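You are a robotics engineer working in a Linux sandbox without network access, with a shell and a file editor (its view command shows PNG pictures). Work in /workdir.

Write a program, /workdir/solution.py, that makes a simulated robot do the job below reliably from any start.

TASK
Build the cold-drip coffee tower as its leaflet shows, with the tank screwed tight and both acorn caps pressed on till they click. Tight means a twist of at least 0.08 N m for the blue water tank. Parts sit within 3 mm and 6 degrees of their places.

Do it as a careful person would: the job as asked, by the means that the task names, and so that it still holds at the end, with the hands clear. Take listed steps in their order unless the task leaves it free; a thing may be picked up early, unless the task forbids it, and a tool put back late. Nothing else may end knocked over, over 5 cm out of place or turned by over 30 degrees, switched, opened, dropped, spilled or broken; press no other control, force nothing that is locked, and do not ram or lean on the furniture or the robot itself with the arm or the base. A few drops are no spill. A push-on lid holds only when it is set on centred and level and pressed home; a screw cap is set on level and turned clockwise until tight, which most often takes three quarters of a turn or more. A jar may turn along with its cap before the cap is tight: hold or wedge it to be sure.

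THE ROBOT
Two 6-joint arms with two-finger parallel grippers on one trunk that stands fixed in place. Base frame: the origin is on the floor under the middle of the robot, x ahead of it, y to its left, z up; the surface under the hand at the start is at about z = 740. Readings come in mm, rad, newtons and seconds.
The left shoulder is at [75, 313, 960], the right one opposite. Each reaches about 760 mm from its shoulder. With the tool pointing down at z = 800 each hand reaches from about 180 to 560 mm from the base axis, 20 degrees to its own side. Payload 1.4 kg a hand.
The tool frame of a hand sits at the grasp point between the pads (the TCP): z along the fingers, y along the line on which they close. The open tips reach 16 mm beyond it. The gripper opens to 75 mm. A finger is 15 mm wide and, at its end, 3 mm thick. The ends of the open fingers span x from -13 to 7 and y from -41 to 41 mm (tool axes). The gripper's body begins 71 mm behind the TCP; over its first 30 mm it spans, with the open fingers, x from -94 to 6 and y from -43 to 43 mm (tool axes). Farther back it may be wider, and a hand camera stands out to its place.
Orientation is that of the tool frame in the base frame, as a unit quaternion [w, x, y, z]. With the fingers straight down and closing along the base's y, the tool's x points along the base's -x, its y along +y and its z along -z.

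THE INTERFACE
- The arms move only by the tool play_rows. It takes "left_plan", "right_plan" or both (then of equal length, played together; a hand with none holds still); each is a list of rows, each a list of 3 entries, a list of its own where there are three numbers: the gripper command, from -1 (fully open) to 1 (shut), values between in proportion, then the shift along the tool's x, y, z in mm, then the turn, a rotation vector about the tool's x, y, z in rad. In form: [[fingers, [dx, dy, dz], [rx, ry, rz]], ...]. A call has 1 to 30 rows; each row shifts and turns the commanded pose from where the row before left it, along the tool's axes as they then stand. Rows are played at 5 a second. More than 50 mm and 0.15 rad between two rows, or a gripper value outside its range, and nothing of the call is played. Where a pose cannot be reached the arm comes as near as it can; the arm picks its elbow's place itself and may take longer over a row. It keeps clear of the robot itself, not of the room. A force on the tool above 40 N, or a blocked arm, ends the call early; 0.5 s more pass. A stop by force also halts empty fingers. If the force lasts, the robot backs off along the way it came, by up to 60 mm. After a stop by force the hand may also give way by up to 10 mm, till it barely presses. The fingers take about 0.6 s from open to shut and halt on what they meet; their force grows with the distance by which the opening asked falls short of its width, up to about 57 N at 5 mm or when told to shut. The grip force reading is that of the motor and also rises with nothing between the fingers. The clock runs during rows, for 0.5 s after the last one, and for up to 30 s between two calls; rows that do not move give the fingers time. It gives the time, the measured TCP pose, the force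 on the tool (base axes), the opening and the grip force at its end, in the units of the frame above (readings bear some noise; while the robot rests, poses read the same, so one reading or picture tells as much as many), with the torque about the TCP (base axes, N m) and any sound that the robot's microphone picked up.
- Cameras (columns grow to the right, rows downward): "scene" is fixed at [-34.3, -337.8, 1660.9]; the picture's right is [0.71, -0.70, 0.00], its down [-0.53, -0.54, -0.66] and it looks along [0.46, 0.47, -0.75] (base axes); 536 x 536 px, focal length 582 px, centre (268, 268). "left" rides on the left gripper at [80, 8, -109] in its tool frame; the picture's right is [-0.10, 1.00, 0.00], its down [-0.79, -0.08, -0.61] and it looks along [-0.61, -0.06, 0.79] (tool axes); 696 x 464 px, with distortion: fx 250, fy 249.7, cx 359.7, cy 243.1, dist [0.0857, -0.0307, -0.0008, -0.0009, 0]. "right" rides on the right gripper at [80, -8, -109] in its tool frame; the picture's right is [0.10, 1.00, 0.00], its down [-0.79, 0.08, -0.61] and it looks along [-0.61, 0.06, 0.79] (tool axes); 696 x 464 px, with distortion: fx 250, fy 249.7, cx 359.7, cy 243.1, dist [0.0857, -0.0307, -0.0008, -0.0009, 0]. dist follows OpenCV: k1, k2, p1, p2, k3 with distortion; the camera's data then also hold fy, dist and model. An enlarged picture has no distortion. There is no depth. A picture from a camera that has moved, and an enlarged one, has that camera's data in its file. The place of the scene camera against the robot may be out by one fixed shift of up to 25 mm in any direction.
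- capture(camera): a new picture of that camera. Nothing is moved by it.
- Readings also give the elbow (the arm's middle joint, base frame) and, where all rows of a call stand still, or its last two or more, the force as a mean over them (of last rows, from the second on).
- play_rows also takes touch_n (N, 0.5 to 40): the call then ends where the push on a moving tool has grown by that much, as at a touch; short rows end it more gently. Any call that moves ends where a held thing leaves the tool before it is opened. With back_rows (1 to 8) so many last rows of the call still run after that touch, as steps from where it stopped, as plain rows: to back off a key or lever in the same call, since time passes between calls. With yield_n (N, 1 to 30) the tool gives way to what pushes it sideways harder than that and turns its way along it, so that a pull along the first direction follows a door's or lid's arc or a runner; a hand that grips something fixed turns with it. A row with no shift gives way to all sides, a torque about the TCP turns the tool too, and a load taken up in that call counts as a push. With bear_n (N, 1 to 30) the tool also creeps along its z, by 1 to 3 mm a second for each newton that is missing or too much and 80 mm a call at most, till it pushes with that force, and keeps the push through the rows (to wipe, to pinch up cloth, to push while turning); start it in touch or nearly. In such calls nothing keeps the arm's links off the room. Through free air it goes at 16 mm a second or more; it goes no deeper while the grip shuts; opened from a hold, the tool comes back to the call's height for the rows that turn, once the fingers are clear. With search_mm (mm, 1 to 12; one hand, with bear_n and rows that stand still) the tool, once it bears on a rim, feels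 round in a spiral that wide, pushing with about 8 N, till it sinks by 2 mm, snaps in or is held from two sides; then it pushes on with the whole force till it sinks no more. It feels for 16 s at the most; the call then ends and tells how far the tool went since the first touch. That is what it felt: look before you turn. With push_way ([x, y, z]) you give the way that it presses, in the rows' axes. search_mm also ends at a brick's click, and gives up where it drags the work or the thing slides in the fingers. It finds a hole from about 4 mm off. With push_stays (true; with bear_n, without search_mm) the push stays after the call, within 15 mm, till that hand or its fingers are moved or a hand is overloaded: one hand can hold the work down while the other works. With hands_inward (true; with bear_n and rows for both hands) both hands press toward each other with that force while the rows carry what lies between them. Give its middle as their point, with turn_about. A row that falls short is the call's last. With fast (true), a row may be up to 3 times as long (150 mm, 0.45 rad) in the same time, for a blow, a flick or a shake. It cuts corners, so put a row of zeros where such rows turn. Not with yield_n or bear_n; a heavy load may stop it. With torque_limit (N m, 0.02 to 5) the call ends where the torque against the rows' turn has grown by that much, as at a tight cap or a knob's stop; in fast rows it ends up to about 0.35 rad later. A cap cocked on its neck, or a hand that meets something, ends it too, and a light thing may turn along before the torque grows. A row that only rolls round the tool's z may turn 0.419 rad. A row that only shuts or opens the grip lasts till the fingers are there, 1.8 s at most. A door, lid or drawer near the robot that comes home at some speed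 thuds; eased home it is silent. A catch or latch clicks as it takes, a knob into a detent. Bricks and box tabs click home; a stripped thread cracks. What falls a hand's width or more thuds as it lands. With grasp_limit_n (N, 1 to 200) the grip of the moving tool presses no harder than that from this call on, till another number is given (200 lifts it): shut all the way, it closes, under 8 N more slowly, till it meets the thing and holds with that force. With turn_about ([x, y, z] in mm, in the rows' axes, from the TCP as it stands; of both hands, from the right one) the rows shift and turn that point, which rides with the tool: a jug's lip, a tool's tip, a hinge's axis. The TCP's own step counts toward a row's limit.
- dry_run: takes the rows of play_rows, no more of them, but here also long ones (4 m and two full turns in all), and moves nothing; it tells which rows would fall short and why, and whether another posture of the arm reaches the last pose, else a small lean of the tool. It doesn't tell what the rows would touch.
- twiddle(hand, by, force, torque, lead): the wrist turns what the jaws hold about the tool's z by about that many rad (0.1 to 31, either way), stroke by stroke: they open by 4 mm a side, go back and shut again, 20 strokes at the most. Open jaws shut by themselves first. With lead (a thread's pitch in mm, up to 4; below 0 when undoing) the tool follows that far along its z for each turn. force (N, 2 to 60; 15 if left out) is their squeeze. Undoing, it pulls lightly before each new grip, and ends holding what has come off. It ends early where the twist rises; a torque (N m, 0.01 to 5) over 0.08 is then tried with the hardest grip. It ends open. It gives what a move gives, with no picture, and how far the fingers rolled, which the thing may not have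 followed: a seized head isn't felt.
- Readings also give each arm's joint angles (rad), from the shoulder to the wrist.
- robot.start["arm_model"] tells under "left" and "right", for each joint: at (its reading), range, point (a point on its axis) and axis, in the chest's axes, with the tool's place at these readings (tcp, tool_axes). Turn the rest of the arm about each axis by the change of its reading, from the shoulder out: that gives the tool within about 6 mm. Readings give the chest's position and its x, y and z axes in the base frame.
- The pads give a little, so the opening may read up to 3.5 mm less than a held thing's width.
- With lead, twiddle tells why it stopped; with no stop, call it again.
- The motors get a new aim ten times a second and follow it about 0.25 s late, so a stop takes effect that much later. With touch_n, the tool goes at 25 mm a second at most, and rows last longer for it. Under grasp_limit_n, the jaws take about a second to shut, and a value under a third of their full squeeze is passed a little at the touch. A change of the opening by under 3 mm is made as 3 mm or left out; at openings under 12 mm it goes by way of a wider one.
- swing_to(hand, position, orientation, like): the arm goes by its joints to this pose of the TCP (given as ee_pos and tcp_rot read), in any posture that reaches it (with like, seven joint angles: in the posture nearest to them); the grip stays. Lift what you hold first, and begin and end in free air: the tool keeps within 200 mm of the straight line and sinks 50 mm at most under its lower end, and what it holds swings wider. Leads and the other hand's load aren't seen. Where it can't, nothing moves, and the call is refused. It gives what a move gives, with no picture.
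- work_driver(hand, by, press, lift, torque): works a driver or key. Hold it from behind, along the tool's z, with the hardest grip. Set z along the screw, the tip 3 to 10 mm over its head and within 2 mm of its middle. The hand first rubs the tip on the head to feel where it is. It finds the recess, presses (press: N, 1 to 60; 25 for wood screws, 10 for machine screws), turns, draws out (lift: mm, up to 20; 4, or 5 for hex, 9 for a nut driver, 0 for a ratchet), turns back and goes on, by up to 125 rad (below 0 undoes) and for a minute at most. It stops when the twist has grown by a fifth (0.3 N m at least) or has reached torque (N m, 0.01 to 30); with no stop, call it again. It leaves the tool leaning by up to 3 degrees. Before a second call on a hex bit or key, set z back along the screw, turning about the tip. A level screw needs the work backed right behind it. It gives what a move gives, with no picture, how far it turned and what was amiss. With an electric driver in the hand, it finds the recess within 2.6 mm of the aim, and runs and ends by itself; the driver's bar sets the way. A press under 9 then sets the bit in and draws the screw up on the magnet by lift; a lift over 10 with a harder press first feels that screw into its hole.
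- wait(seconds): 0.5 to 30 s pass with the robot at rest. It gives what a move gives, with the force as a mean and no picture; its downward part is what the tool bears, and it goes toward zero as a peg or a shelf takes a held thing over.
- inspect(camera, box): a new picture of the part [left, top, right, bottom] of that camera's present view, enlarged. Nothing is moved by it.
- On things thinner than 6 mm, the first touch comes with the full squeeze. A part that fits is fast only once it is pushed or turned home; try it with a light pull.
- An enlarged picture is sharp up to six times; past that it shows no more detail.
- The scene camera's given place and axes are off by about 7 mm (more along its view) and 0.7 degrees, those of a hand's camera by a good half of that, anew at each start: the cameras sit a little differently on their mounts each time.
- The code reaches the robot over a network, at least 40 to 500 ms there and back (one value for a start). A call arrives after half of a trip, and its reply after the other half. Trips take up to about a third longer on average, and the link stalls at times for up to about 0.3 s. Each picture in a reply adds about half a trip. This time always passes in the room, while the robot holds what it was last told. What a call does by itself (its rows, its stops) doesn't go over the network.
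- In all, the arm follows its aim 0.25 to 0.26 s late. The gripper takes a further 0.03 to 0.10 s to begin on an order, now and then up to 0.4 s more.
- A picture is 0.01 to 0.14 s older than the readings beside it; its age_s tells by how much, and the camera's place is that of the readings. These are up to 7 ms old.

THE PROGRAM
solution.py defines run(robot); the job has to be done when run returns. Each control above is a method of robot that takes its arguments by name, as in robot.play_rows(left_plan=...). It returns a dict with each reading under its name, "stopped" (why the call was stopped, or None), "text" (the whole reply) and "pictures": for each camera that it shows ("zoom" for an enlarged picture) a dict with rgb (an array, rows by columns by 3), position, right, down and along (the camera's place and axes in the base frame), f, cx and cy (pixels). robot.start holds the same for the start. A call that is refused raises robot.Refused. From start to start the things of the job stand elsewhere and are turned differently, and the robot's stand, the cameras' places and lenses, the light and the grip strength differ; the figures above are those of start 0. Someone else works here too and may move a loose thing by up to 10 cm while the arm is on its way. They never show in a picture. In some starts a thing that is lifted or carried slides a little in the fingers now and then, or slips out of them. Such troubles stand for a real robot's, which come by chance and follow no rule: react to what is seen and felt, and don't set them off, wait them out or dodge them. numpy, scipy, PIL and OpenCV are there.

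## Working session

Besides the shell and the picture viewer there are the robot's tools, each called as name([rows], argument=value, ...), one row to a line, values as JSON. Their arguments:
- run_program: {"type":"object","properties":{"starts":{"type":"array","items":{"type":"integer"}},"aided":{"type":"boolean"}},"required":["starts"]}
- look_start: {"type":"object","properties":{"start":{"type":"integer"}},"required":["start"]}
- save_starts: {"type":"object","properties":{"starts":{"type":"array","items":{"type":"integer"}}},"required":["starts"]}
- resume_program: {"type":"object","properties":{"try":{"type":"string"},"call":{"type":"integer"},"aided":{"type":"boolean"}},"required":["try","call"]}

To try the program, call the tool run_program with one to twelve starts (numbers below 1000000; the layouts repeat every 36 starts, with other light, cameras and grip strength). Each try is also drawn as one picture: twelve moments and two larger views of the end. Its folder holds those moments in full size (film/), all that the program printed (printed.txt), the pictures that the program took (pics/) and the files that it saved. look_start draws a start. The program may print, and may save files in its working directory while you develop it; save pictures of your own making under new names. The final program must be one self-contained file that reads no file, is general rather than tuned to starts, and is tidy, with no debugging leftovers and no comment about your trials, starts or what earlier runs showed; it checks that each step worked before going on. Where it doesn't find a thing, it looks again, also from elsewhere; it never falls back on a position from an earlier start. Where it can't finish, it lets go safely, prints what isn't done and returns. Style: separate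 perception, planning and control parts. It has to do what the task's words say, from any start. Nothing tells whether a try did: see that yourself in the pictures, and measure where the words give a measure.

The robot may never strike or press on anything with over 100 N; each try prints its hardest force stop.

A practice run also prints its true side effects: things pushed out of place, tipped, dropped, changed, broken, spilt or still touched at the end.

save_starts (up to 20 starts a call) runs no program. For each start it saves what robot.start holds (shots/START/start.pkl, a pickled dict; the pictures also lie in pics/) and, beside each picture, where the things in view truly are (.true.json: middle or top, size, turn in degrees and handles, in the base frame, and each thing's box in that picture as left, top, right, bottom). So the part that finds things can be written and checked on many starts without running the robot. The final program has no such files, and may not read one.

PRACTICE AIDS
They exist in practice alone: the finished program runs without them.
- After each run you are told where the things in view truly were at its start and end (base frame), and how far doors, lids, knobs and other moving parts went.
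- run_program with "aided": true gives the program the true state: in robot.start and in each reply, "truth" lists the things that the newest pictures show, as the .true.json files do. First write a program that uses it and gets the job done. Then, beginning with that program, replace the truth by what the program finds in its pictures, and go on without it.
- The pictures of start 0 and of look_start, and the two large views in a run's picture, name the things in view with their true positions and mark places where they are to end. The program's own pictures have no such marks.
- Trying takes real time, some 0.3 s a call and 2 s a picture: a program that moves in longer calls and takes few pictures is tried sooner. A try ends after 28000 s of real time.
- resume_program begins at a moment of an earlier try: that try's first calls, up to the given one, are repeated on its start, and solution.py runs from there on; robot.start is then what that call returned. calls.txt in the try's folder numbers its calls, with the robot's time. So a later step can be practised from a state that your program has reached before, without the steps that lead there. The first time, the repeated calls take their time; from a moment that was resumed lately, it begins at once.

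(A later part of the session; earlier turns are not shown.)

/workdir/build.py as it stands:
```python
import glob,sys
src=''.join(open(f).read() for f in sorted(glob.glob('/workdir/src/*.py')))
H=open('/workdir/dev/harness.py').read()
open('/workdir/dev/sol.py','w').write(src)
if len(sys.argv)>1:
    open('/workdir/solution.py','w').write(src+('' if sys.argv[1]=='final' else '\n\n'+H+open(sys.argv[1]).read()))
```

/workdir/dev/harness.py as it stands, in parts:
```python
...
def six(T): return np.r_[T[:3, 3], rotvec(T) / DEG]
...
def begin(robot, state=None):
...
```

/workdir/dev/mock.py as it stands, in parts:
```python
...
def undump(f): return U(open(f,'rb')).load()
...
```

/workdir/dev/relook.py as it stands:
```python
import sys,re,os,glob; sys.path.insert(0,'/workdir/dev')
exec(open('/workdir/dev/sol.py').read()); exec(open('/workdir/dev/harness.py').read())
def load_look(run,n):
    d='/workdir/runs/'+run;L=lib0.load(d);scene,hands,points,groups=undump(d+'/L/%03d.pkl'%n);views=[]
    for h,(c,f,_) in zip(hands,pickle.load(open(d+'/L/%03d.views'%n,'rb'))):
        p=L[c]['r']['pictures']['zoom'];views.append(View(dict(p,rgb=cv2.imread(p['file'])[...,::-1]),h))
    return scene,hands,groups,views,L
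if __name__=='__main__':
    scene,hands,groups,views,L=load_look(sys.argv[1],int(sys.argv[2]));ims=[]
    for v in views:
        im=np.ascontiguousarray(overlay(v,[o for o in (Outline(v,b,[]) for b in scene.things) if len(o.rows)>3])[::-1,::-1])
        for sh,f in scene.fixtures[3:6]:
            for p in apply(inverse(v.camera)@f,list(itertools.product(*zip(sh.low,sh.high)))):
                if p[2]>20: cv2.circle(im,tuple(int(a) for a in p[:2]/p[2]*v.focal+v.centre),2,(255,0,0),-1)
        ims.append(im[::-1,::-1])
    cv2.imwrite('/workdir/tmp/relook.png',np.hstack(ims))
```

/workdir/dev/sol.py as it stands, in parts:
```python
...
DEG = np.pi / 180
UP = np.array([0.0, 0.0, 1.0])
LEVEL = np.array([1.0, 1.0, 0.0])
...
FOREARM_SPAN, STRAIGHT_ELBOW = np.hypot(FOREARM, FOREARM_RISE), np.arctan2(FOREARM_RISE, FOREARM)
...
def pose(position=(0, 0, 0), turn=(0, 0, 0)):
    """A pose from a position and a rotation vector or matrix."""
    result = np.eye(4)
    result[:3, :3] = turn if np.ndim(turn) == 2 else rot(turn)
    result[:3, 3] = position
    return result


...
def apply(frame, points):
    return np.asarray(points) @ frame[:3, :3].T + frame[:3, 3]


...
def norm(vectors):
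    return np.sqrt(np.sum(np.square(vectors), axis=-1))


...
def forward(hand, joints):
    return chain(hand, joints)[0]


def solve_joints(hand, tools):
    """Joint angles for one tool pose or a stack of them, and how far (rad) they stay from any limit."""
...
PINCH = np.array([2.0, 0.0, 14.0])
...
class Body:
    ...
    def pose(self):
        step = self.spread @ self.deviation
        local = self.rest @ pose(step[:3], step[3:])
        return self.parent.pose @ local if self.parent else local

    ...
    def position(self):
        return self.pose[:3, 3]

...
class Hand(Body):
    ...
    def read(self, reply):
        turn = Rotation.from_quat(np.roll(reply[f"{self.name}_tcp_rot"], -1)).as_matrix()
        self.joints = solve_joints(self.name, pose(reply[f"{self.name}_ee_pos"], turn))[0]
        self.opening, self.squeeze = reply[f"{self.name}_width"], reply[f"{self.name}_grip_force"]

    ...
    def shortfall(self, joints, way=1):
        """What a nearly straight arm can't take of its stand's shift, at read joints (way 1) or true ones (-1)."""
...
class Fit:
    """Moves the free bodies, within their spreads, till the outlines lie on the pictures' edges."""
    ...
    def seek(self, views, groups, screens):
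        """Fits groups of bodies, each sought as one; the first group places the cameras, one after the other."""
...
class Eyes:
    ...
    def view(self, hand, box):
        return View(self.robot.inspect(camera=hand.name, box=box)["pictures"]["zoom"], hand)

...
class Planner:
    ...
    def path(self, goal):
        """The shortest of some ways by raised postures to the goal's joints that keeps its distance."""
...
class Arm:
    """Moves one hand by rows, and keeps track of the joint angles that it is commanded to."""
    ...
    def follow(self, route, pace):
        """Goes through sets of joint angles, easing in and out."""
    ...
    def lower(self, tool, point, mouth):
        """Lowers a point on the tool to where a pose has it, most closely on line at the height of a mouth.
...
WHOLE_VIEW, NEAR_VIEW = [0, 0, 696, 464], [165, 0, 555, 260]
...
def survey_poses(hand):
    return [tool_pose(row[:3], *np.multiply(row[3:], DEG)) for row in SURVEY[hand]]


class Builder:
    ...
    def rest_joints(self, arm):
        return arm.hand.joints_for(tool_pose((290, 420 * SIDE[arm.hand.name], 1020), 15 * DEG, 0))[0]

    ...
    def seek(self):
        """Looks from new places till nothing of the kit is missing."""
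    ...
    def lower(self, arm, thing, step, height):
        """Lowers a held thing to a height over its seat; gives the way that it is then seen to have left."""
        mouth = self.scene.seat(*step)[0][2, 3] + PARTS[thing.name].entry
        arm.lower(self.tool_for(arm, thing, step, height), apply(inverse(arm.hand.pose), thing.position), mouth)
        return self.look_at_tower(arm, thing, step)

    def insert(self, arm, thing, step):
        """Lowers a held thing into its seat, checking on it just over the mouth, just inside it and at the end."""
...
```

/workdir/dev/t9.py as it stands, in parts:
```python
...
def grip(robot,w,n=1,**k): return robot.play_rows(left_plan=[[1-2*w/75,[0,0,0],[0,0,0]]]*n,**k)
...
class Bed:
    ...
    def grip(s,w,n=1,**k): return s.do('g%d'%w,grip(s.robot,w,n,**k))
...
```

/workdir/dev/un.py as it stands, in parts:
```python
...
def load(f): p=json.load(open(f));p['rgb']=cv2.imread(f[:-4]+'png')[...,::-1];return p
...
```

View /workdir/tmp/v.jpg

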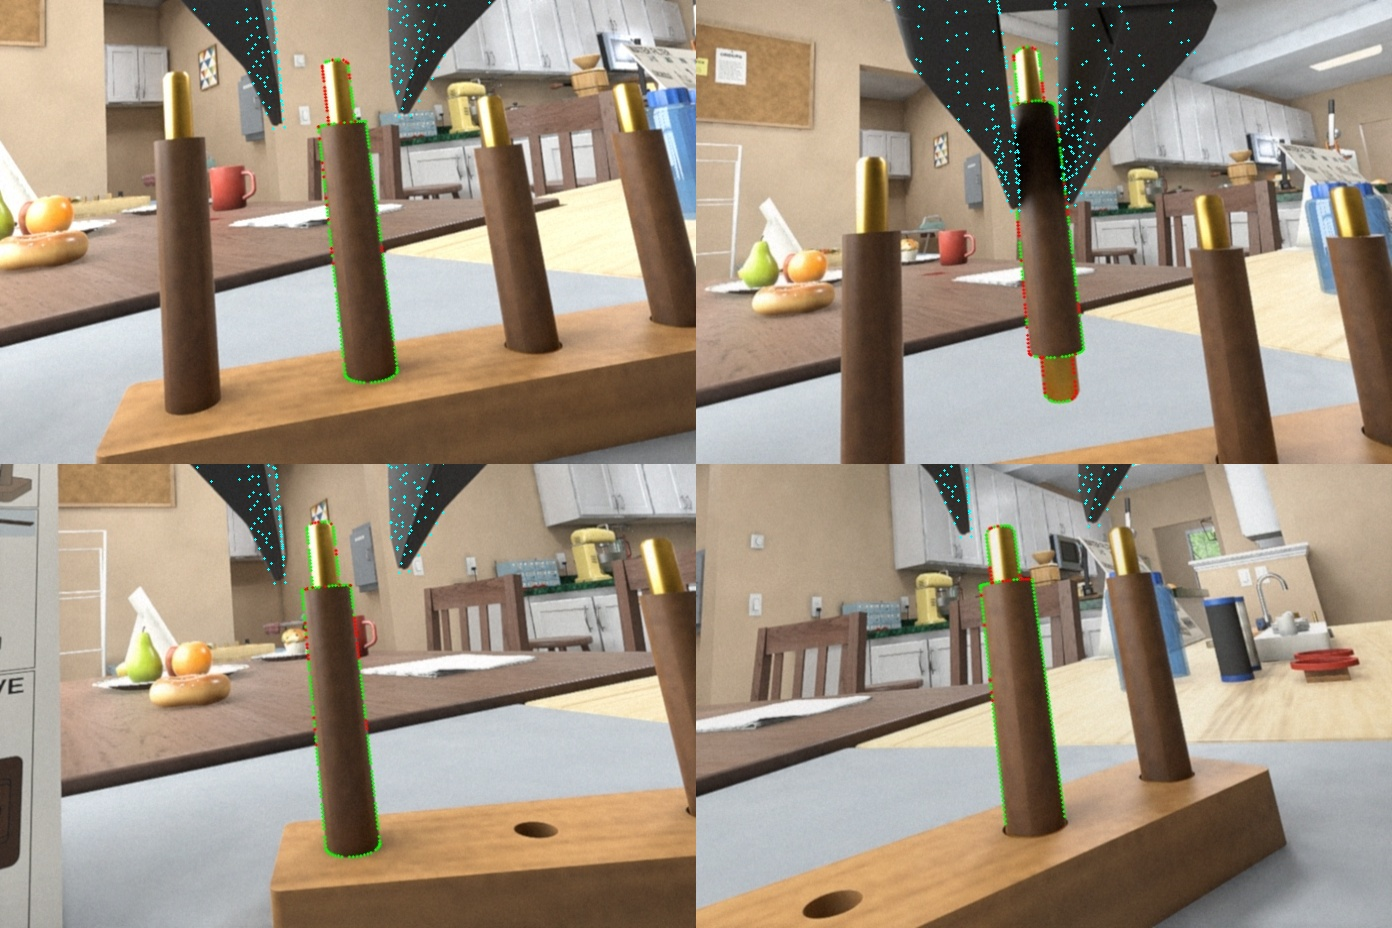

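```bash
cd /workdir && cat > tmp/g2.py <<'E'
import sys; sys.path.insert(0,'/workdir/dev')
from relook import *
run=sys.argv[1]
for n,a,b in ((1,63,76),(9,115,123),(25,215,222)):
    scene,hands,groups,views,L=load_look(run,n)
    t=groups[0][0];h=hands[0]
    print('believed before',t.position)
    fit=Fit([h,t]);fit.seek(views,groups,scene.screens);print('after',t.position,h.deviation, 'shortfall',h.shortfall(h.joints))
    for c in range(a,b):
        r=L[c]['r']
        if L[c]['name']=='inspect' : continue
        h.read(r)
        T=sorted([x for x in r.get('truth') or [] if x['name']==t.name],key=lambda x:norm(np.array(x['centre'][:2])-t.position[:2]))[:1]
        print(c,L[c]['tag']['where'][-3:-1],apply(h.pose,PINCH),'read',apply(forward('left',h.joints),PINCH),'short',h.shortfall(h.joints),'bend %.2f'%(h.joints[2]-STRAIGHT_ELBOW),h.opening,[(x['centre'],x['tilt']) for x in T])
E
python3 tmp/g2.py 101_start122 | cut -c1-230
```

```text
believed before [701.5 -37.9 748. ]
after [702.8 -39.5 747.9] [-0.5 -0.4 -0.1 -0.2  0.6 -1. ] shortfall [ 0. -0.  0.]
63 ['travel', 'follow'] [660.4  -4.4 849.4] read [665.8  -4.4 837.5] short [ 0. -0.  0.] bend 0.97 32.1 [([701.0, -38.0, 809.0], 0)]
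65 ['trace', 'follow'] [699.2 -44.3 822.3] read [704.3 -44.2 811.3] short [ 0. -0.  0.] bend 0.39 32.1 [([701.0, -38.0, 809.0], 0)]
66 ['steer', 'nudge'] [702.8 -41.6 822.6] read [707.6 -41.3 811.6] short [-0.3  0.2 -0. ] bend 0.36 32.4 [([703.0, -37.0, 809.0], 3)]
67 ['steer', 'nudge'] [703.5 -40.9 822.8] read [708.2 -40.6 811.8] short [-0.4  0.2 -0. ] bend 0.35 32.1 [([703.0, -36.0, 809.0], 4)]
68 ['steer', 'nudge'] [702.5 -38.6 818.9] read [707.4 -38.5 808. ] short [-0.1  0.1 -0. ] bend 0.37 32.4 [([703.0, -35.0, 810.0], 4)]
69 ['steer', 'nudge'] [702.8 -38.9 819.7] read [707.5 -38.7 808.7] short [-0.3  0.2 -0. ] bend 0.36 32.1 [([703.0, -35.0, 810.0], 5)]
70 ['steer', 'nudge'] [702.6 -39.  819.1] read [707.2 -38.8 808.2] short [-0.4  0.2 -0. ] bend 0.36 32.1 [([703.0, -35.0, 810.0], 5)]
71 ['steer', 'nudge'] [702.7 -38.6 819.4] read [707.4 -38.4 808.4] short [-0.3  0.1 -0. ] bend 0.36 32.1 [([704.0, -34.0, 810.0], 5)]
72 ['steer', 'nudge'] [702.9 -39.5 821.4] read [707.2 -39.1 810.5] short [-0.7  0.3 -0. ] bend 0.34 32.1 [([703.0, -34.0, 810.0], 5)]
73 ['pick', 'shut'] [700.1 -41.  819.8] read [704.7 -40.7 808.9] short [-0.3  0.2 -0. ] bend 0.36 17.0 [([707.0, -33.0, 809.0], 2)]
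74 ['trace', 'follow'] [697.  -42.7 863.4] read [700.5 -41.6 852.5] short [-1.2  0.6 -0.1] bend 0.30 17.0 [([706.0, -31.0, 851.0], 3)]
believed before [729.5  15.  748. ]
after [727.8  17.8 748. ] [ 1.1 -0.  -0.3 -0.4 -0.1 -0.4] shortfall [ 0. -0.  0.]
115 ['travel', 'follow'] [684.1  34.  851.9] read [690.9  37.6 840. ] short [ 0. -0.  0.] bend 0.95 32.4 [([728.0, 23.0, 809.0], 0)]
117 ['trace', 'follow'] [728.3  17.4 823.9] read [734.8  21.1 812.8] short [ 0. -0.  0.] bend 0.42 32.4 [([728.0, 23.0, 809.0], 0)]
118 ['steer', 'nudge'] [728.5  18.8 823.9] read [735.1  22.5 812.7] short [ 0. -0.  0.] bend 0.42 32.4 [([728.0, 23.0, 809.0], 1)]
119 ['steer', 'nudge'] [727.8  17.8 821.6] read [734.3  21.5 810.5] short [ 0. -0.  0.] bend 0.42 32.4 [([728.0, 23.0, 809.0], 1)]
120 ['pick', 'shut'] [727.1  17.9 820.8] read [733.5  21.6 809.7] short [ 0. -0.  0.] bend 0.41 17.0 [([729.0, 30.0, 809.0], 0)]
121 ['trace', 'follow'] [723.1  19.2 858. ] read [729.2  23.3 847. ] short [ 0. -0.  0.] bend 0.38 17.0 [([725.0, 32.0, 845.0], 2)]
believed before [673.2 -91.  746. ]
after [674.8 -87.6 746.1] [ 2.2  0.3  0.  -0.4 -0.2 -1.2] shortfall [ 0. -0.  0.]
215 ['travel', 'follow'] [647.  -53.7 847.6] read [656.5 -49.4 837.5] short [ 0. -0.  0.] bend 0.82 32.1 [([676.0, -78.0, 798.0], 0)]
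217 ['trace', 'follow'] [671.5 -94.4 818.6] read [678.5 -88.5 809.4] short [-2.4  1.2  0.1] bend 0.26 32.1 [([678.0, -77.0, 799.0], 2)]
218 ['steer', 'nudge'] [673.3 -91.1 817.8] read [679.9 -85.2 808.6] short [-2.7  1.3  0.1] bend 0.25 32.1 [([680.0, -74.0, 799.0], 6)]
219 ['steer', 'nudge'] [674.2 -89.8 817.8] read [680.7 -83.9 808.6] short [-2.8  1.3  0.1] bend 0.25 32.1 [([680.0, -74.0, 799.0], 6)]
220 ['steer', 'nudge'] [674.2 -90.  817.5] read [680.5 -84.  808.4] short [-2.9  1.4  0.1] bend 0.24 32.1 [([680.0, -74.0, 799.0], 6)]
221 ['steer', 'nudge'] [674.1 -89.5 816.9] read [680.5 -83.6 807.8] short [-2.8  1.3  0.1] bend 0.24 32.1 [([680.0, -74.0, 799.0], 6)]
```

```bash
cd /workdir && cat > tmp/g3.py <<'E'
import sys; sys.path.insert(0,'/workdir/dev')
from relook import *
for run in sorted(glob.glob('runs/101_*')+glob.glob('runs/098_*')):
    L=lib0.load(run);scene=undump(run+'/L/state_survey.pkl')[0];h=scene.hands['left']
    print(run,'stand',six(h.stand),'mount',h.mount[:3,3])
    for c,e in enumerate(L):
        r=e['r']
        if e['name']=='play_rows' and e['tag']['where'][-2]=='shut' and e['tag']['h']=='left' and 16<r['left_width']<18.5 :
            h.read(r);p=apply(h.pose,PINCH)
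            T=sorted([x for x in r.get('truth') or [] if 'post' in x['name']],key=lambda x:norm(np.array(x['centre'])-p))[:1]
            if T and norm(np.array(T[0]['centre'])-p)<30 and (e['tag']['where'][-3]=='pick' or '122' in run):
                d=(np.array(T[0]['centre'])-p)*LEVEL;y=h.pose[:3,1]
                print('   ',c,e['tag']['where'][-3],'bend %.2f lat %.1f along %.1f'%(h.joints[2]-STRAIGHT_ELBOW,d@y,d@np.cross(y,UP)),'q',np.round(h.joints,1),T[0]['tilt'])
E
python3 tmp/g3.py | cut -c1-130 | head -110
```

```text
runs/098_start72 stand [35.5  6.3 -5.3 -0.2 -1.2 -0.4] mount [  77.4    8.1 -104.8]
    229 pick bend 1.01 lat 7.4 along -3.5 q [ 0.5  0.9  1.2 -0.   1.6  0. ] 0
    278 pick bend 0.93 lat 6.2 along -3.0 q [ 0.6  1.   1.2  0.   1.5 -0.1] 1
    542 pick bend 0.81 lat 4.7 along -8.5 q [ 0.6  1.1  1.1  0.   1.2 -0.3] 0
    581 pick bend 0.67 lat 5.5 along -1.2 q [0.8 1.2 0.9 0.  1.9 0.2] 1
runs/098_start73 stand [15.7 -1.  -2.1  0.1 -1.   0.1] mount [  81.1    6.4 -103.2]
    178 pick bend 0.87 lat 1.4 along -1.4 q [0.5 1.  1.1 0.4 1.6 0. ] 0
    220 pick bend 0.78 lat -1.5 along -1.8 q [0.5 1.  1.  0.3 1.6 0.1] 0
    486 pick bend 0.61 lat 1.3 along -1.5 q [ 0.6  1.2  0.9  0.3  1.5 -0. ] 0
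runs/098_start74 stand [24.1  2.   1.6  0.  -1.4 -0. ] mount [  80.9   10.8 -108.7]
    179 pick bend 0.85 lat 1.0 along -1.3 q [0.5 1.  1.1 0.1 1.7 0.1] 1
    220 pick bend 0.78 lat 2.4 along -1.7 q [ 0.5  1.1  1.   0.1  1.5 -0. ] 0
    513 pick bend 0.63 lat 1.1 along -4.1 q [ 0.5  1.3  0.9 -0.1  1.1 -0.2] 0
runs/098_start77 stand [12.3  6.3 -0.7  0.2 -0.6  0.2] mount [  83.6    9.  -117.9]
    178 pick bend 0.81 lat 1.9 along -0.7 q [ 0.4  1.1  1.   0.   1.6 -0. ] 0
    239 pick bend 0.66 lat 1.2 along -1.1 q [ 0.5  1.2  0.9 -0.   1.6  0. ] 0
    512 pick bend 0.35 lat 1.3 along -2.1 q [ 0.5  1.4  0.6  0.   1.5 -0.1] 0
runs/098_start80 stand [-0.1  1.5  2.3  0.1 -0.1 -0.1] mount [  85.5   12.3 -113.4]
    176 pick bend 0.83 lat 0.1 along -0.8 q [ 0.5  1.   1.1  0.4  1.5 -0.1] 1
    254 pick bend 0.77 lat 0.5 along -0.6 q [ 0.6  1.   1.   0.3  1.6 -0. ] 0
    626 pick bend 0.50 lat 0.3 along -2.6 q [ 0.6  1.2  0.7  0.4  1.3 -0.3] 1
    675 pick bend 0.35 lat -1.9 along -3.3 q [0.8 1.4 0.6 0.1 2.2 0.3] 1
runs/098_start81 stand [28.2 -1.2 -6.3 -0.1 -0.5 -0. ] mount [  81.     7.  -107.1]
    184 pick bend 1.04 lat 4.3 along -3.3 q [0.4 0.9 1.3 0.1 1.6 0.1] 0
    225 pick bend 1.03 lat 3.7 along -4.4 q [ 0.5  0.9  1.3 -0.   1.5 -0. ] 0
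    498 pick bend 0.81 lat 3.8 along -4.1 q [0.6 1.1 1.  0.1 1.6 0. ] 1
    538 pick bend 0.58 lat -0.6 along -6.3 q [ 0.5  1.3  0.8 -0.1  1.  -0.3] 0
runs/098_start84 stand [-3.5  1.7  4.8 -0.2 -0.5 -0.3] mount [  84.1   10.5 -107.7]
    189 pick bend 0.71 lat -3.0 along -1.4 q [0.4 1.1 1.  0.1 1.7 0.1] 0
    243 pick bend 0.74 lat -1.9 along -2.0 q [0.4 1.1 1.  0.1 1.7 0.1] 1
    281 pick bend 0.68 lat -2.0 along 0.8 q [ 0.5  1.2  0.9 -0.1  1.6 -0. ] 0
runs/098_start85 stand [ 2.  -5.7  2.8 -0.1 -1.  -0.3] mount [  78.    14.6 -106.8]
    184 pick bend 0.77 lat -0.7 along -1.5 q [0.4 1.1 1.  0.  1.7 0.2] 0
    242 pick bend 0.63 lat 2.5 along -1.9 q [ 0.4  1.2  0.9 -0.1  1.6  0.1] 0
    531 pick bend 0.28 lat 5.0 along -5.3 q [ 0.5  1.5  0.5 -0.   1.4  0. ] 1
runs/098_start89 stand [ 6.4 -2.6  1.5 -0.1 -0.2 -0.1] mount [  80.3    5.8 -108.1]
    178 pick bend 0.87 lat 0.1 along 0.2 q [0.3 1.  1.1 0.3 1.8 0.2] 1
    224 pick bend 0.88 lat 0.9 along -0.9 q [0.3 1.  1.1 0.1 1.7 0.1] 0
    516 pick bend 0.56 lat -0.1 along -1.5 q [0.4 1.2 0.8 0.3 1.7 0.2] 1
    554 pick bend 0.62 lat 2.6 along -2.5 q [ 0.5  1.2  0.9 -0.   1.4 -0.1] 1
runs/098_start90 stand [25.1 -2.8 -2.  -0.4 -0.9 -0.5] mount [  83.1    8.6 -109.8]
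    253 pick bend 0.94 lat 9.0 along -1.6 q [0.5 1.  1.2 0.2 1.6 0.1] 0
    289 pick bend 0.80 lat 9.1 along -0.4 q [0.6 1.  1.  0.1 1.7 0.1] 0
    571 pick bend 0.72 lat 7.6 along -8.1 q [ 0.5  1.2  1.  -0.1  1.1 -0.2] 0
runs/101_start108 stand [36.4  8.1 -5.5  0.1 -1.1 -0.1] mount [  80.8    9.6 -112.7]
    67 pick bend 1.01 lat 3.9 along -2.2 q [ 0.5  0.9  1.2  0.   1.6 -0. ] 0
    110 pick bend 0.93 lat 3.0 along -3.3 q [ 0.6  1.   1.2  0.   1.5 -0.1] 0
    206 pick bend 0.82 lat 2.4 along -6.0 q [ 0.6  1.1  1.1  0.   1.2 -0.3] 0
    242 pick bend 0.69 lat 1.4 along -2.5 q [0.8 1.2 0.9 0.  1.9 0.2] 1
runs/101_start112 stand [ 7.9 -2.5 -0.2 -0.  -0.3 -0.3] mount [  80.8    7.4 -110.7]
    67 pick bend 0.51 lat 1.8 along -3.0 q [ 0.4  1.3  0.8 -0.2  1.5 -0.1] 0
    111 pick bend 0.42 lat 1.3 along -1.2 q [ 0.4  1.4  0.7 -0.2  1.3 -0.1] 0
runs/101_start118 stand [-6.5  6.2  1.7  0.2 -0.5  0. ] mount [  87.7    8.2 -114.9]
    68 pick bend 0.89 lat -0.1 along -0.0 q [ 0.5  1.   1.1  0.2  1.5 -0.1] 0
    114 pick bend 0.50 lat -6.3 along -1.0 q [ 0.5  1.2  0.7  0.3  1.2 -0.3] 1
    245 pick bend 1.02 lat -0.7 along -1.5 q [ 0.3  0.6  1.3  0.8  1.6 -0. ] 0
runs/101_start122 stand [-0.   2.2  3.   0.  -0.7  0. ] mount [  78.6   16.4 -110.6]
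    73 pick bend 0.36 lat 12.1 along 1.4 q [ 0.5  1.4  0.6  0.1  1.4 -0.1] 2
    108 let_go bend 1.92 lat -1.0 along -0.0 q [ 0.   0.6  2.2 -0.8  1.6 -0. ] 0
    120 pick bend 0.41 lat 9.4 along -2.5 q [ 0.4  1.4  0.7  0.1  1.6 -0. ] 0
    152 let_go bend 2.03 lat -0.3 along -3.0 q [ 0.1  0.5  2.3 -0.7  1.1 -0.2] 1
runs/101_start125 stand [ 5.5 -3.   2.3 -0.1 -0.2 -0.1] mount [  85.2    9.  -111.2]
    66 pick bend 0.91 lat 3.1 along -0.5 q [0.2 1.  1.1 0.2 1.6 0.1] 0
    105 pick bend 0.88 lat 3.1 along -1.6 q [ 0.3  1.   1.1  0.1  1.5 -0. ] 0
    185 pick bend 0.95 lat 3.8 along -3.9 q [ 0.4  1.1  1.2 -0.2  1.6  0. ] 0
runs/101_start21 stand [19.8 -1.1 -2.3  0.  -0.6 -0.1] mount [  77.9    5.1 -111.6]
    67 pick bend 0.97 lat 1.1 along -1.3 q [0.4 1.  1.2 0.  1.7 0.1] 0
    130 pick bend 0.86 lat 1.1 along -1.0 q [0.5 1.  1.1 0.1 1.5 0. ] 1
    231 pick bend 0.63 lat 0.1 along -3.3 q [ 0.6  1.2  0.9  0.2  1.4 -0.1] 1
    276 pick bend 0.50 lat -0.1 along -5.0 q [ 0.5  1.3  0.7 -0.   0.8 -0.4] 1
runs/101_start22 stand [19.7 -6.  -0.3 -0.1 -0.5  0. ] mount [  82.2    7.4 -108.7]
    67 pick bend 0.81 lat 5.1 along -3.6 q [ 0.4  1.1  1.1 -0.   1.6  0.1] 0
    111 pick bend 0.78 lat 4.2 along -5.0 q [ 0.5  1.2  1.  -0.2  1.5  0. ] 0
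    246 pick bend 0.49 lat 2.5 along -5.6 q [ 0.6  1.4  0.7 -0.2  1.5  0.1] 1
runs/101_start25 stand [-0.9  0.3  2.8  0.  -0.6 -0.1] mount [  77.1   11.3 -104.4]
    67 pick bend 0.70 lat 1.2 along -0.8 q [ 0.4  1.2  0.9  0.   1.5 -0.1] 0
    111 pick bend 0.64 lat 2.4 along -1.7 q [ 0.4  1.3  0.9 -0.2  1.3 -0.1] 0
    242 pick bend 1.07 lat 0.5 along -0.8 q [ 0.2  0.6  1.3  0.7  1.5 -0. ] 0
runs/101_start26 stand [21.1  2.   1.  -0.  -0.7  0.1] mount [  87.     7.3 -115.9]
    67 pick bend 0.91 lat 2.3 along -1.7 q [ 0.5  0.9  1.2  0.3  1.6 -0. ] 0
    160 pick bend 0.85 lat 0.8 along -2.1 q [0.5 1.  1.1 0.1 1.6 0. ] 0
    265 pick bend 0.58 lat 1.3 along -0.3 q [ 0.5  1.3  0.8  0.   1.2 -0.2] 0
runs/101_start28 stand [-5.4  3.2  3.1 -0.  -0.8 -0.2] mount [  80.1    7.2 -109.2]
    70 pick bend 0.90 lat -0.5 along -0.3 q [0.4 1.  1.1 0.4 1.6 0. ] 0
    114 pick bend 0.78 lat 1.3 along -0.1 q [ 0.5  1.   1.   0.4  1.5 -0.1] 0
    263 pick bend 0.59 lat 3.5 along -2.6 q [ 0.6  1.2  0.8  0.3  1.5 -0. ] 1
    318 pick bend 0.41 lat 8.0 along -2.4 q [0.8 1.4 0.6 0.1 2.1 0.3] 2
```

```bash
cd /workdir
rm -rf tmp/src_w16; cp -r src tmp/src_w16
cat > dev/t16.py <<'E'
def run(robot):
    real = sys.stdout
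    B = begin(robot)
    B.arms["right"].follow([B.rest_joints(B.arms["right"])], Arm.BRISK)
    def q(j1, bend, pitch, tilt, j5=np.pi / 2):
        j2, j3 = pitch - bend / 2, STRAIGHT_ELBOW + bend
        return np.array([j1, j2, j3, np.pi - tilt * DEG - j2 - j3, j5, 0])
    extra = {'left': [q(0.5, b, 1.15, 35) for b in (1.1, 0.85, 0.65, 0.5, 0.4, 0.3, 0.22, 0.14)] + [q(-0.1, b, 1.1, 35, 2.0) for b in (0.25, 0.45, 0.7)],
             'right': [q(0.5, b, 1.15, 35) for b in (0.85, 0.6, 0.45, 0.33, 0.22)]}
    for name, arm in B.arms.items():
        for joints in [solve_joints(name, tool)[0] for tool in survey_poses(name)] + extra[name]:
            arm.follow([joints], Arm.BRISK)
            B.eyes.view(copy.copy(arm.hand), WHOLE_VIEW)
        arm.follow([B.rest_joints(arm)], Arm.BRISK)
E
python3 build.py dev/t16.py; cat dev/calerr.py | head -40; ls dev
```

```text
import sys; __name__='x'
exec(open('/workdir/dev/recal.py').read())
exec(sys.argv[1])
for name in sys.argv[2:]:
    L,hands,wide,near=load_views(name); tp=pickle.load(open('/workdir/dev/tp_%s.pkl'%name,'rb'))
    C=Calibration(list(hands.values()),wide);C.solve();m=C.improve(0.4);C.publish()
    e=np.array([(v.hand.pose-o['T'])[:3,3] for v,o in zip(wide,tp)])
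    print(name[9:],(m<0.7).sum(),'%.0f'%(C.values@C.values),*['%s mean %s sd %s off %s st %s'%(n[0],x.mean(0),x.std(0),h.offsets[1:4]/DEG,h.stand[:3,3].round()) for (n,h),x in zip(hands.items(),(e[:10],e[10:]))])
__pycache__
acts.py
allp.py
bed.txt
bench.py
brief.py
cache_051_start1.pkl
cache_051_start13.pkl
cache_051_start14.pkl
cache_051_start17.pkl
cache_051_start2.pkl
cache_051_start4.pkl
cache_051_start5.pkl
cache_051_start7.pkl
cache_051_start8.pkl
cache_051_start9.pkl
cache_053_start36.pkl
cache_053_start39.pkl
cache_053_start42.pkl
cache_053_start46.pkl
cache_053_start48.pkl
cache_053_start51.pkl
cache_053_start52.pkl
cache_053_start54.pkl
cache_053_start55.pkl
cache_053_start83.pkl
cal.py
calerr.py
calv.py
caps.py
data.py
dims.py
draws.py
e1.py
e2.py
ed.py
events.py
fitkin.py
gaps.py
harness.py
heights.py
jolts.py
lib0.py
margins.py
mkscene.py
mock.py
mockall.sh
models.py
near.py
ortho.py
pace.py
perview.py
plantest.py
plot.py
radial.py
rd.py
recal.py
relook.py
replay.py
resurvey.py
resweep.py
rims.py
seq.py
sfm.py
shape.py
shape2.py
shelfmap.py
slides.py
sol.py
stale.py
stands.py
strokes.py
surv.py
sway.py
synth.py
t1.py
t10.py
t11.py
t12.py
t13.py
t14.py
t15.py
t16.py
t2.py
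t3.py
t4.py
t4_tail.py
t5.py
t5_tail.py
t6.py
t6_tail.py
t7.py
t7_tail.py
t8.py
t8_tail.py
t9.py
t9_tail.py
tablez.py
tails.sh
tanks.py
thr.py
throws.py
towers.py
toy
tp_051_start1.pkl
tp_051_start13.pkl
tp_051_start14.pkl
tp_051_start17.pkl
tp_051_start2.pkl
tp_051_start4.pkl
tp_051_start5.pkl
tp_051_start7.pkl
tp_051_start8.pkl
tp_051_start9.pkl
tp_053_start36.pkl
tp_053_start39.pkl
tp_053_start42.pkl
tp_053_start46.pkl
tp_053_start48.pkl
tp_053_start51.pkl
tp_053_start52.pkl
tp_053_start54.pkl
tp_053_start55.pkl
tp_053_start83.pkl
trim.py
trim2.py
truecam.py
trueposes.py
truth.py
twist.py
ucache_051_start14.pkl
ucache_051_start4.pkl
ucache_051_start7.pkl
ucache_053_start39.pkl
ucache_053_start42.pkl
ucache_053_start46.pkl
ucache_053_start51.pkl
ucache_053_start52.pkl
ucache_053_start55.pkl
ucache_053_start83.pkl
ucache_098_start72.pkl
ucache_098_start73.pkl
ucache_098_start74.pkl
ucache_098_start77.pkl
ucache_098_start80.pkl
ucache_098_start81.pkl
ucache_098_start84.pkl
ucache_098_start85.pkl
ucache_098_start89.pkl
ucache_098_start90.pkl
ucache_099_start20.pkl
ucache_099_start21.pkl
ucache_099_start22.pkl
ucache_099_start23.pkl
ucache_099_start24.pkl
ucache_099_start25.pkl
ucache_099_start26.pkl
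ucache_099_start27.pkl
ucache_099_start28.pkl
ucache_099_start29.pkl
ucache_099_start30.pkl
ucache_099_start31.pkl
un.py
v.jpg
variants.txt
where.py
x_bed.py
x_head.py
yaws.py
```

run_program(starts=[122,28,118,90,72,22], aided=true)

```text
start 122: the program ran to its end; ended at 94 s after 75 calls; force stops 0; side effects: none; picture: runs/102_start122/film.png
truly, at the start (base frame, mm): tower base middle [546.0, 242.0, 753.0], turned -119.0 degrees; cork pad middle [389.0, 606.0, 756.0], turned -113.0 degrees; small carafe middle [378.0, 509.0, 770.0], turned -104.0 degrees; carafe funnel middle [364.0, 405.0, 750.0], turned -113.0 degrees; two-pin post middle [729.0, 15.0, 809.0], turned -118.0 degrees; two-pin post middle [701.0, -38.0, 809.0], turned -118.0 degrees; round-hole shelf middle [543.0, 511.0, 757.0], turned -112.0 degrees; brass collar middle [388.0, 302.0, 747.0], turned -88.0 degrees; amber brew cup middle [346.0, 208.0, 770.0], turned -67.0 degrees; stemmed filter middle [393.0, 138.0, 765.0], turned -87.0 degrees; drip dish middle [333.0, 50.0, 747.0], turned -72.0 degrees; socket post middle [673.0, -92.0, 798.0], turned -118.0 degrees; socket post middle [645.0, -145.0, 798.0], turned -118.0 degrees; square-hole shelf middle [629.0, 476.0, 757.0], turned -112.0 degrees; drip valve middle [494.0, 58.0, 772.0], turned -81.0 degrees; tank lid middle [528.0, -168.0, 752.0], turned -130.0 degrees
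truly, at the end (base frame, mm): tower base middle [546.0, 242.0, 753.0], turned -119.0 degrees; cork pad middle [389.0, 606.0, 756.0], turned -113.0 degrees; small carafe middle [378.0, 509.0, 770.0], turned -104.0 degrees; carafe funnel middle [364.0, 405.0, 750.0], turned -113.0 degrees; two-pin post middle [729.0, 15.0, 809.0], turned -118.0 degrees; two-pin post middle [701.0, -38.0, 809.0], turned -118.0 degrees; round-hole shelf middle [543.0, 511.0, 757.0], turned -112.0 degrees; brass collar middle [388.0, 302.0, 747.0], turned -88.0 degrees; amber brew cup middle [346.0, 208.0, 770.0], turned -67.0 degrees; stemmed filter middle [393.0, 138.0, 765.0], turned -87.0 degrees; drip dish middle [333.0, 50.0, 747.0], turned -72.0 degrees; socket post middle [673.0, -92.0, 798.0], turned -118.0 degrees; socket post middle [645.0, -145.0, 798.0], turned -118.0 degrees; square-hole shelf middle [629.0, 476.0, 757.0], turned -112.0 degrees; drip valve middle [494.0, 58.0, 772.0], turned -81.0 degrees; tank lid middle [528.0, -168.0, 752.0], turned -130.0 degrees

start 28: the program ran to its end; ended at 102 s after 75 calls; force stops 0; side effects: none; picture: runs/102_start28/film.png
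truly, at the start (base frame, mm): tower base middle [499.0, 219.0, 753.0], turned -74.0 degrees; cork pad middle [504.0, 633.0, 756.0], turned -94.0 degrees; small carafe middle [327.0, 500.0, 770.0], turned -101.0 degrees; carafe funnel middle [341.0, 373.0, 750.0], turned -64.0 degrees; two-pin post middle [587.0, 39.0, 809.0], turned -84.0 degrees; two-pin post middle [593.0, -20.0, 809.0], turned -84.0 degrees; round-hole shelf middle [496.0, 489.0, 757.0], turned -95.0 degrees; brass collar middle [340.0, 291.0, 747.0], turned -98.0 degrees; amber brew cup middle [352.0, 203.0, 770.0], turned -105.0 degrees; stemmed filter middle [384.0, 129.0, 765.0], turned -80.0 degrees; drip dish middle [390.0, 45.0, 747.0], turned -67.0 degrees; socket post middle [600.0, -80.0, 798.0], turned -84.0 degrees; socket post middle [606.0, -140.0, 798.0], turned -84.0 degrees; square-hole shelf middle [589.0, 482.0, 757.0], turned -95.0 degrees; drip valve middle [513.0, 61.0, 772.0], turned -90.0 degrees; tank lid middle [357.0, -107.0, 752.0], turned -116.0 degrees
truly, at the end (base frame, mm): tower base middle [499.0, 219.0, 753.0], turned -74.0 degrees; cork pad middle [504.0, 633.0, 756.0], turned -94.0 degrees; small carafe middle [327.0, 500.0, 770.0], turned -101.0 degrees; carafe funnel middle [341.0, 373.0, 750.0], turned -64.0 degrees; two-pin post middle [587.0, 39.0, 809.0], turned -84.0 degrees; two-pin post middle [593.0, -20.0, 809.0], turned -84.0 degrees; round-hole shelf middle [496.0, 489.0, 757.0], turned -95.0 degrees; brass collar middle [340.0, 291.0, 747.0], turned -98.0 degrees; amber brew cup middle [352.0, 203.0, 770.0], turned -105.0 degrees; stemmed filter middle [384.0, 129.0, 765.0], turned -80.0 degrees; drip dish middle [390.0, 45.0, 747.0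], turned -67.0 degrees; socket post middle [600.0, -80.0, 798.0], turned -84.0 degrees; socket post middle [606.0, -140.0, 798.0], turned -84.0 degrees; square-hole shelf middle [589.0, 482.0, 757.0], turned -95.0 degrees; drip valve middle [513.0, 61.0, 772.0], turned -90.0 degrees; tank lid middle [357.0, -107.0, 752.0], turned -116.0 degrees

start 118: the program ran to its end; ended at 86 s after 75 calls; force stops 0; side effects: none; picture: runs/102_start118/film.png
truly, at the start (base frame, mm): tower base middle [532.0, 225.0, 753.0], turned -88.0 degrees; cork pad middle [411.0, 633.0, 756.0], turned -62.0 degrees; small carafe middle [422.0, 485.0, 770.0], turned -53.0 degrees; carafe funnel middle [489.0, 388.0, 750.0], turned -69.0 degrees; two-pin post middle [607.0, -15.0, 809.0], turned -81.0 degrees; two-pin post middle [616.0, -74.0, 809.0], turned -81.0 degrees; round-hole shelf middle [529.0, 519.0, 757.0], turned -88.0 degrees; brass collar middle [398.0, 329.0, 747.0], turned -86.0 degrees; amber brew cup middle [411.0, 244.0, 770.0], turned -86.0 degrees; stemmed filter middle [341.0, 163.0, 765.0], turned -59.0 degrees; drip dish middle [340.0, 70.0, 747.0], turned -101.0 degrees; socket post middle [625.0, -133.0, 798.0], turned -81.0 degrees; socket post middle [634.0, -193.0, 798.0], turned -81.0 degrees; square-hole shelf middle [622.0, 523.0, 757.0], turned -88.0 degrees; drip valve middle [498.0, 76.0, 772.0], turned -97.0 degrees; tank lid middle [402.0, -140.0, 752.0], turned -103.0 degrees
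truly, at the end (base frame, mm): tower base middle [532.0, 225.0, 753.0], turned -88.0 degrees; cork pad middle [411.0, 633.0, 756.0], turned -62.0 degrees; small carafe middle [422.0, 485.0, 770.0], turned -53.0 degrees; carafe funnel middle [489.0, 388.0, 750.0], turned -69.0 degrees; two-pin post middle [607.0, -15.0, 809.0], turned -81.0 degrees; two-pin post middle [616.0, -74.0, 809.0], turned -81.0 degrees; round-hole shelf middle [529.0, 519.0, 757.0], turned -88.0 degrees; brass collar middle [398.0, 329.0, 747.0], turned -86.0 degrees; amber brew cup middle [411.0, 244.0, 770.0], turned -86.0 degrees; stemmed filter middle [341.0, 163.0, 765.0], turned -59.0 degrees; drip dish middle [340.0, 70.0, 747.0], turned -101.0 degrees; socket post middle [625.0, -133.0, 798.0], turned -81.0 degrees; socket post middle [634.0, -193.0, 798.0], turned -81.0 degrees; square-hole shelf middle [622.0, 523.0, 757.0], turned -88.0 degrees; drip valve middle [498.0, 76.0, 772.0], turned -97.0 degrees; tank lid middle [402.0, -140.0, 752.0], turned -103.0 degrees

start 90: the program ran to its end; ended at 84 s after 75 calls; force stops 0; side effects: none; picture: runs/102_start90/film.png
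truly, at the start (base frame, mm): tower base middle [563.0, 202.0, 753.0], turned -118.0 degrees; cork pad middle [372.0, 606.0, 756.0], turned -123.0 degrees; small carafe middle [345.0, 517.0, 770.0], turned -95.0 degrees; carafe funnel middle [365.0, 393.0, 750.0], turned -83.0 degrees; two-pin post middle [621.0, 12.0, 809.0], turned -86.0 degrees; two-pin post middle [625.0, -48.0, 809.0], turned -86.0 degrees; round-hole shelf middle [493.0, 477.0, 757.0], turned -77.0 degrees; brass collar middle [412.0, 312.0, 747.0], turned -100.0 degrees; amber brew cup middle [370.0, 220.0, 770.0], turned -97.0 degrees; stemmed filter middle [414.0, 136.0, 765.0], turned -88.0 degrees; drip dish middle [383.0, 56.0, 747.0], turned -94.0 degrees; socket post middle [629.0, -108.0, 798.0], turned -86.0 degrees; socket post middle [633.0, -168.0, 798.0], turned -86.0 degrees; square-hole shelf middle [584.0, 498.0, 757.0], turned -77.0 degrees; drip valve middle [507.0, -16.0, 772.0], turned -106.0 degrees; tank lid middle [460.0, -222.0, 752.0], turned -89.0 degrees
truly, at the end (base frame, mm): tower base middle [563.0, 202.0, 753.0], turned -118.0 degrees; cork pad middle [372.0, 606.0, 756.0], turned -123.0 degrees; small carafe middle [345.0, 517.0, 770.0], turned -95.0 degrees; carafe funnel middle [365.0, 393.0, 750.0], turned -83.0 degrees; two-pin post middle [621.0, 12.0, 809.0], turned -86.0 degrees; two-pin post middle [625.0, -48.0, 809.0], turned -86.0 degrees; round-hole shelf middle [493.0, 477.0, 757.0], turned -77.0 degrees; brass collar middle [412.0, 312.0, 747.0], turned -100.0 degrees; amber brew cup middle [370.0, 220.0, 770.0], turned -97.0 degrees; stemmed filter middle [414.0, 136.0, 765.0], turned -88.0 degrees; drip dish middle [383.0, 56.0,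 747.0], turned -94.0 degrees; socket post middle [629.0, -108.0, 798.0], turned -86.0 degrees; socket post middle [633.0, -168.0, 798.0], turned -86.0 degrees; square-hole shelf middle [584.0, 498.0, 757.0], turned -77.0 degrees; drip valve middle [507.0, -16.0, 772.0], turned -106.0 degrees; tank lid middle [460.0, -222.0, 752.0], turned -89.0 degrees

start 72: the program ran to its end; ended at 100 s after 75 calls; force stops 0; side effects: none; picture: runs/102_start72/film.png
truly, at the start (base frame, mm): tower base middle [523.0, 222.0, 753.0], turned -66.0 degrees; cork pad middle [420.0, 593.0, 756.0], turned -96.0 degrees; small carafe middle [368.0, 492.0, 770.0], turned -67.0 degrees; carafe funnel middle [342.0, 392.0, 750.0], turned -96.0 degrees; two-pin post middle [631.0, 4.0, 809.0], turned -111.0 degrees; two-pin post middle [609.0, -52.0, 809.0], turned -111.0 degrees; round-hole shelf middle [485.0, 425.0, 757.0], turned -89.0 degrees; brass collar middle [362.0, 315.0, 747.0], turned -90.0 degrees; amber brew cup middle [352.0, 217.0, 770.0], turned -115.0 degrees; stemmed filter middle [356.0, 146.0, 765.0], turned -86.0 degrees; drip dish middle [349.0, 64.0, 747.0], turned -58.0 degrees; socket post middle [587.0, -108.0, 798.0], turned -111.0 degrees; socket post middle [565.0, -164.0, 798.0], turned -111.0 degrees; square-hole shelf middle [578.0, 427.0, 757.0], turned -89.0 degrees; drip valve middle [459.0, 64.0, 772.0], turned -81.0 degrees; tank lid middle [383.0, -138.0, 752.0], turned -125.0 degrees
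truly, at the end (base frame, mm): tower base middle [523.0, 222.0, 753.0], turned -66.0 degrees; cork pad middle [420.0, 593.0, 756.0], turned -96.0 degrees; small carafe middle [368.0, 492.0, 770.0], turned -67.0 degrees; carafe funnel middle [342.0, 392.0, 750.0], turned -96.0 degrees; two-pin post middle [631.0, 4.0, 809.0], turned -111.0 degrees; two-pin post middle [609.0, -52.0, 809.0], turned -111.0 degrees; round-hole shelf middle [485.0, 425.0, 757.0], turned -89.0 degrees; brass collar middle [362.0, 315.0, 747.0], turned -90.0 degrees; amber brew cup middle [352.0, 217.0, 770.0], turned -115.0 degrees; stemmed filter middle [356.0, 146.0, 765.0], turned -86.0 degrees; drip dish middle [349.0, 64.0, 747.0], turned -58.0 degrees; socket post middle [587.0, -108.0, 798.0], turned -111.0 degrees; socket post middle [565.0, -164.0, 798.0], turned -111.0 degrees; square-hole shelf middle [578.0, 427.0, 757.0], turned -89.0 degrees; drip valve middle [459.0, 64.0, 772.0], turned -81.0 degrees; tank lid middle [383.0, -138.0, 752.0], turned -125.0 degrees

start 22: the program ran to its end; ended at 99 s after 75 calls; force stops 0; side effects: none; picture: runs/102_start22/film.png
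truly, at the start (base frame, mm): tower base middle [567.0, 197.0, 753.0], turned -81.0 degrees; cork pad middle [360.0, 628.0, 756.0], turned -63.0 degrees; small carafe middle [335.0, 494.0, 770.0], turned -66.0 degrees; carafe funnel middle [460.0, 346.0, 750.0], turned -71.0 degrees; two-pin post middle [680.0, 17.0, 809.0], turned -84.0 degrees; two-pin post middle [687.0, -43.0, 809.0], turned -84.0 degrees; round-hole shelf middle [482.0, 490.0, 757.0], turned -80.0 degrees; brass collar middle [382.0, 302.0, 747.0], turned -79.0 degrees; amber brew cup middle [349.0, 215.0, 770.0], turned -86.0 degrees; stemmed filter middle [428.0, 207.0, 765.0], turned -95.0 degrees; drip dish middle [368.0, 43.0, 747.0], turned -116.0 degrees; socket post middle [694.0, -103.0, 798.0], turned -84.0 degrees; socket post middle [701.0, -162.0, 798.0], turned -84.0 degrees; square-hole shelf middle [574.0, 506.0, 757.0], turned -80.0 degrees; drip valve middle [479.0, 6.0, 772.0], turned -77.0 degrees; tank lid middle [358.0, -103.0, 752.0], turned -60.0 degrees
truly, at the end (base frame, mm): tower base middle [567.0, 197.0, 753.0], turned -81.0 degrees; cork pad middle [360.0, 628.0, 756.0], turned -63.0 degrees; small carafe middle [335.0, 494.0, 770.0], turned -66.0 degrees; carafe funnel middle [460.0, 346.0, 750.0], turned -71.0 degrees; two-pin post middle [680.0, 17.0, 809.0], turned -84.0 degrees; two-pin post middle [687.0, -43.0, 809.0], turned -84.0 degrees; round-hole shelf middle [482.0, 490.0, 757.0], turned -80.0 degrees; brass collar middle [382.0, 302.0, 747.0], turned -79.0 degrees; amber brew cup middle [349.0, 215.0, 770.0], turned -86.0 degrees; stemmed filter middle [428.0, 207.0, 765.0], turned -95.0 degrees; drip dish middle [368.0, 43.0, 747.0],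 turned -116.0 degrees; socket post middle [694.0, -103.0, 798.0], turned -84.0 degrees; socket post middle [701.0, -162.0, 798.0], turned -84.0 degrees; square-hole shelf middle [574.0, 506.0, 757.0], turned -80.0 degrees; drip valve middle [479.0, 6.0, 772.0], turned -77.0 degrees; tank lid middle [358.0, -103.0, 752.0], turned -60.0 degrees
```

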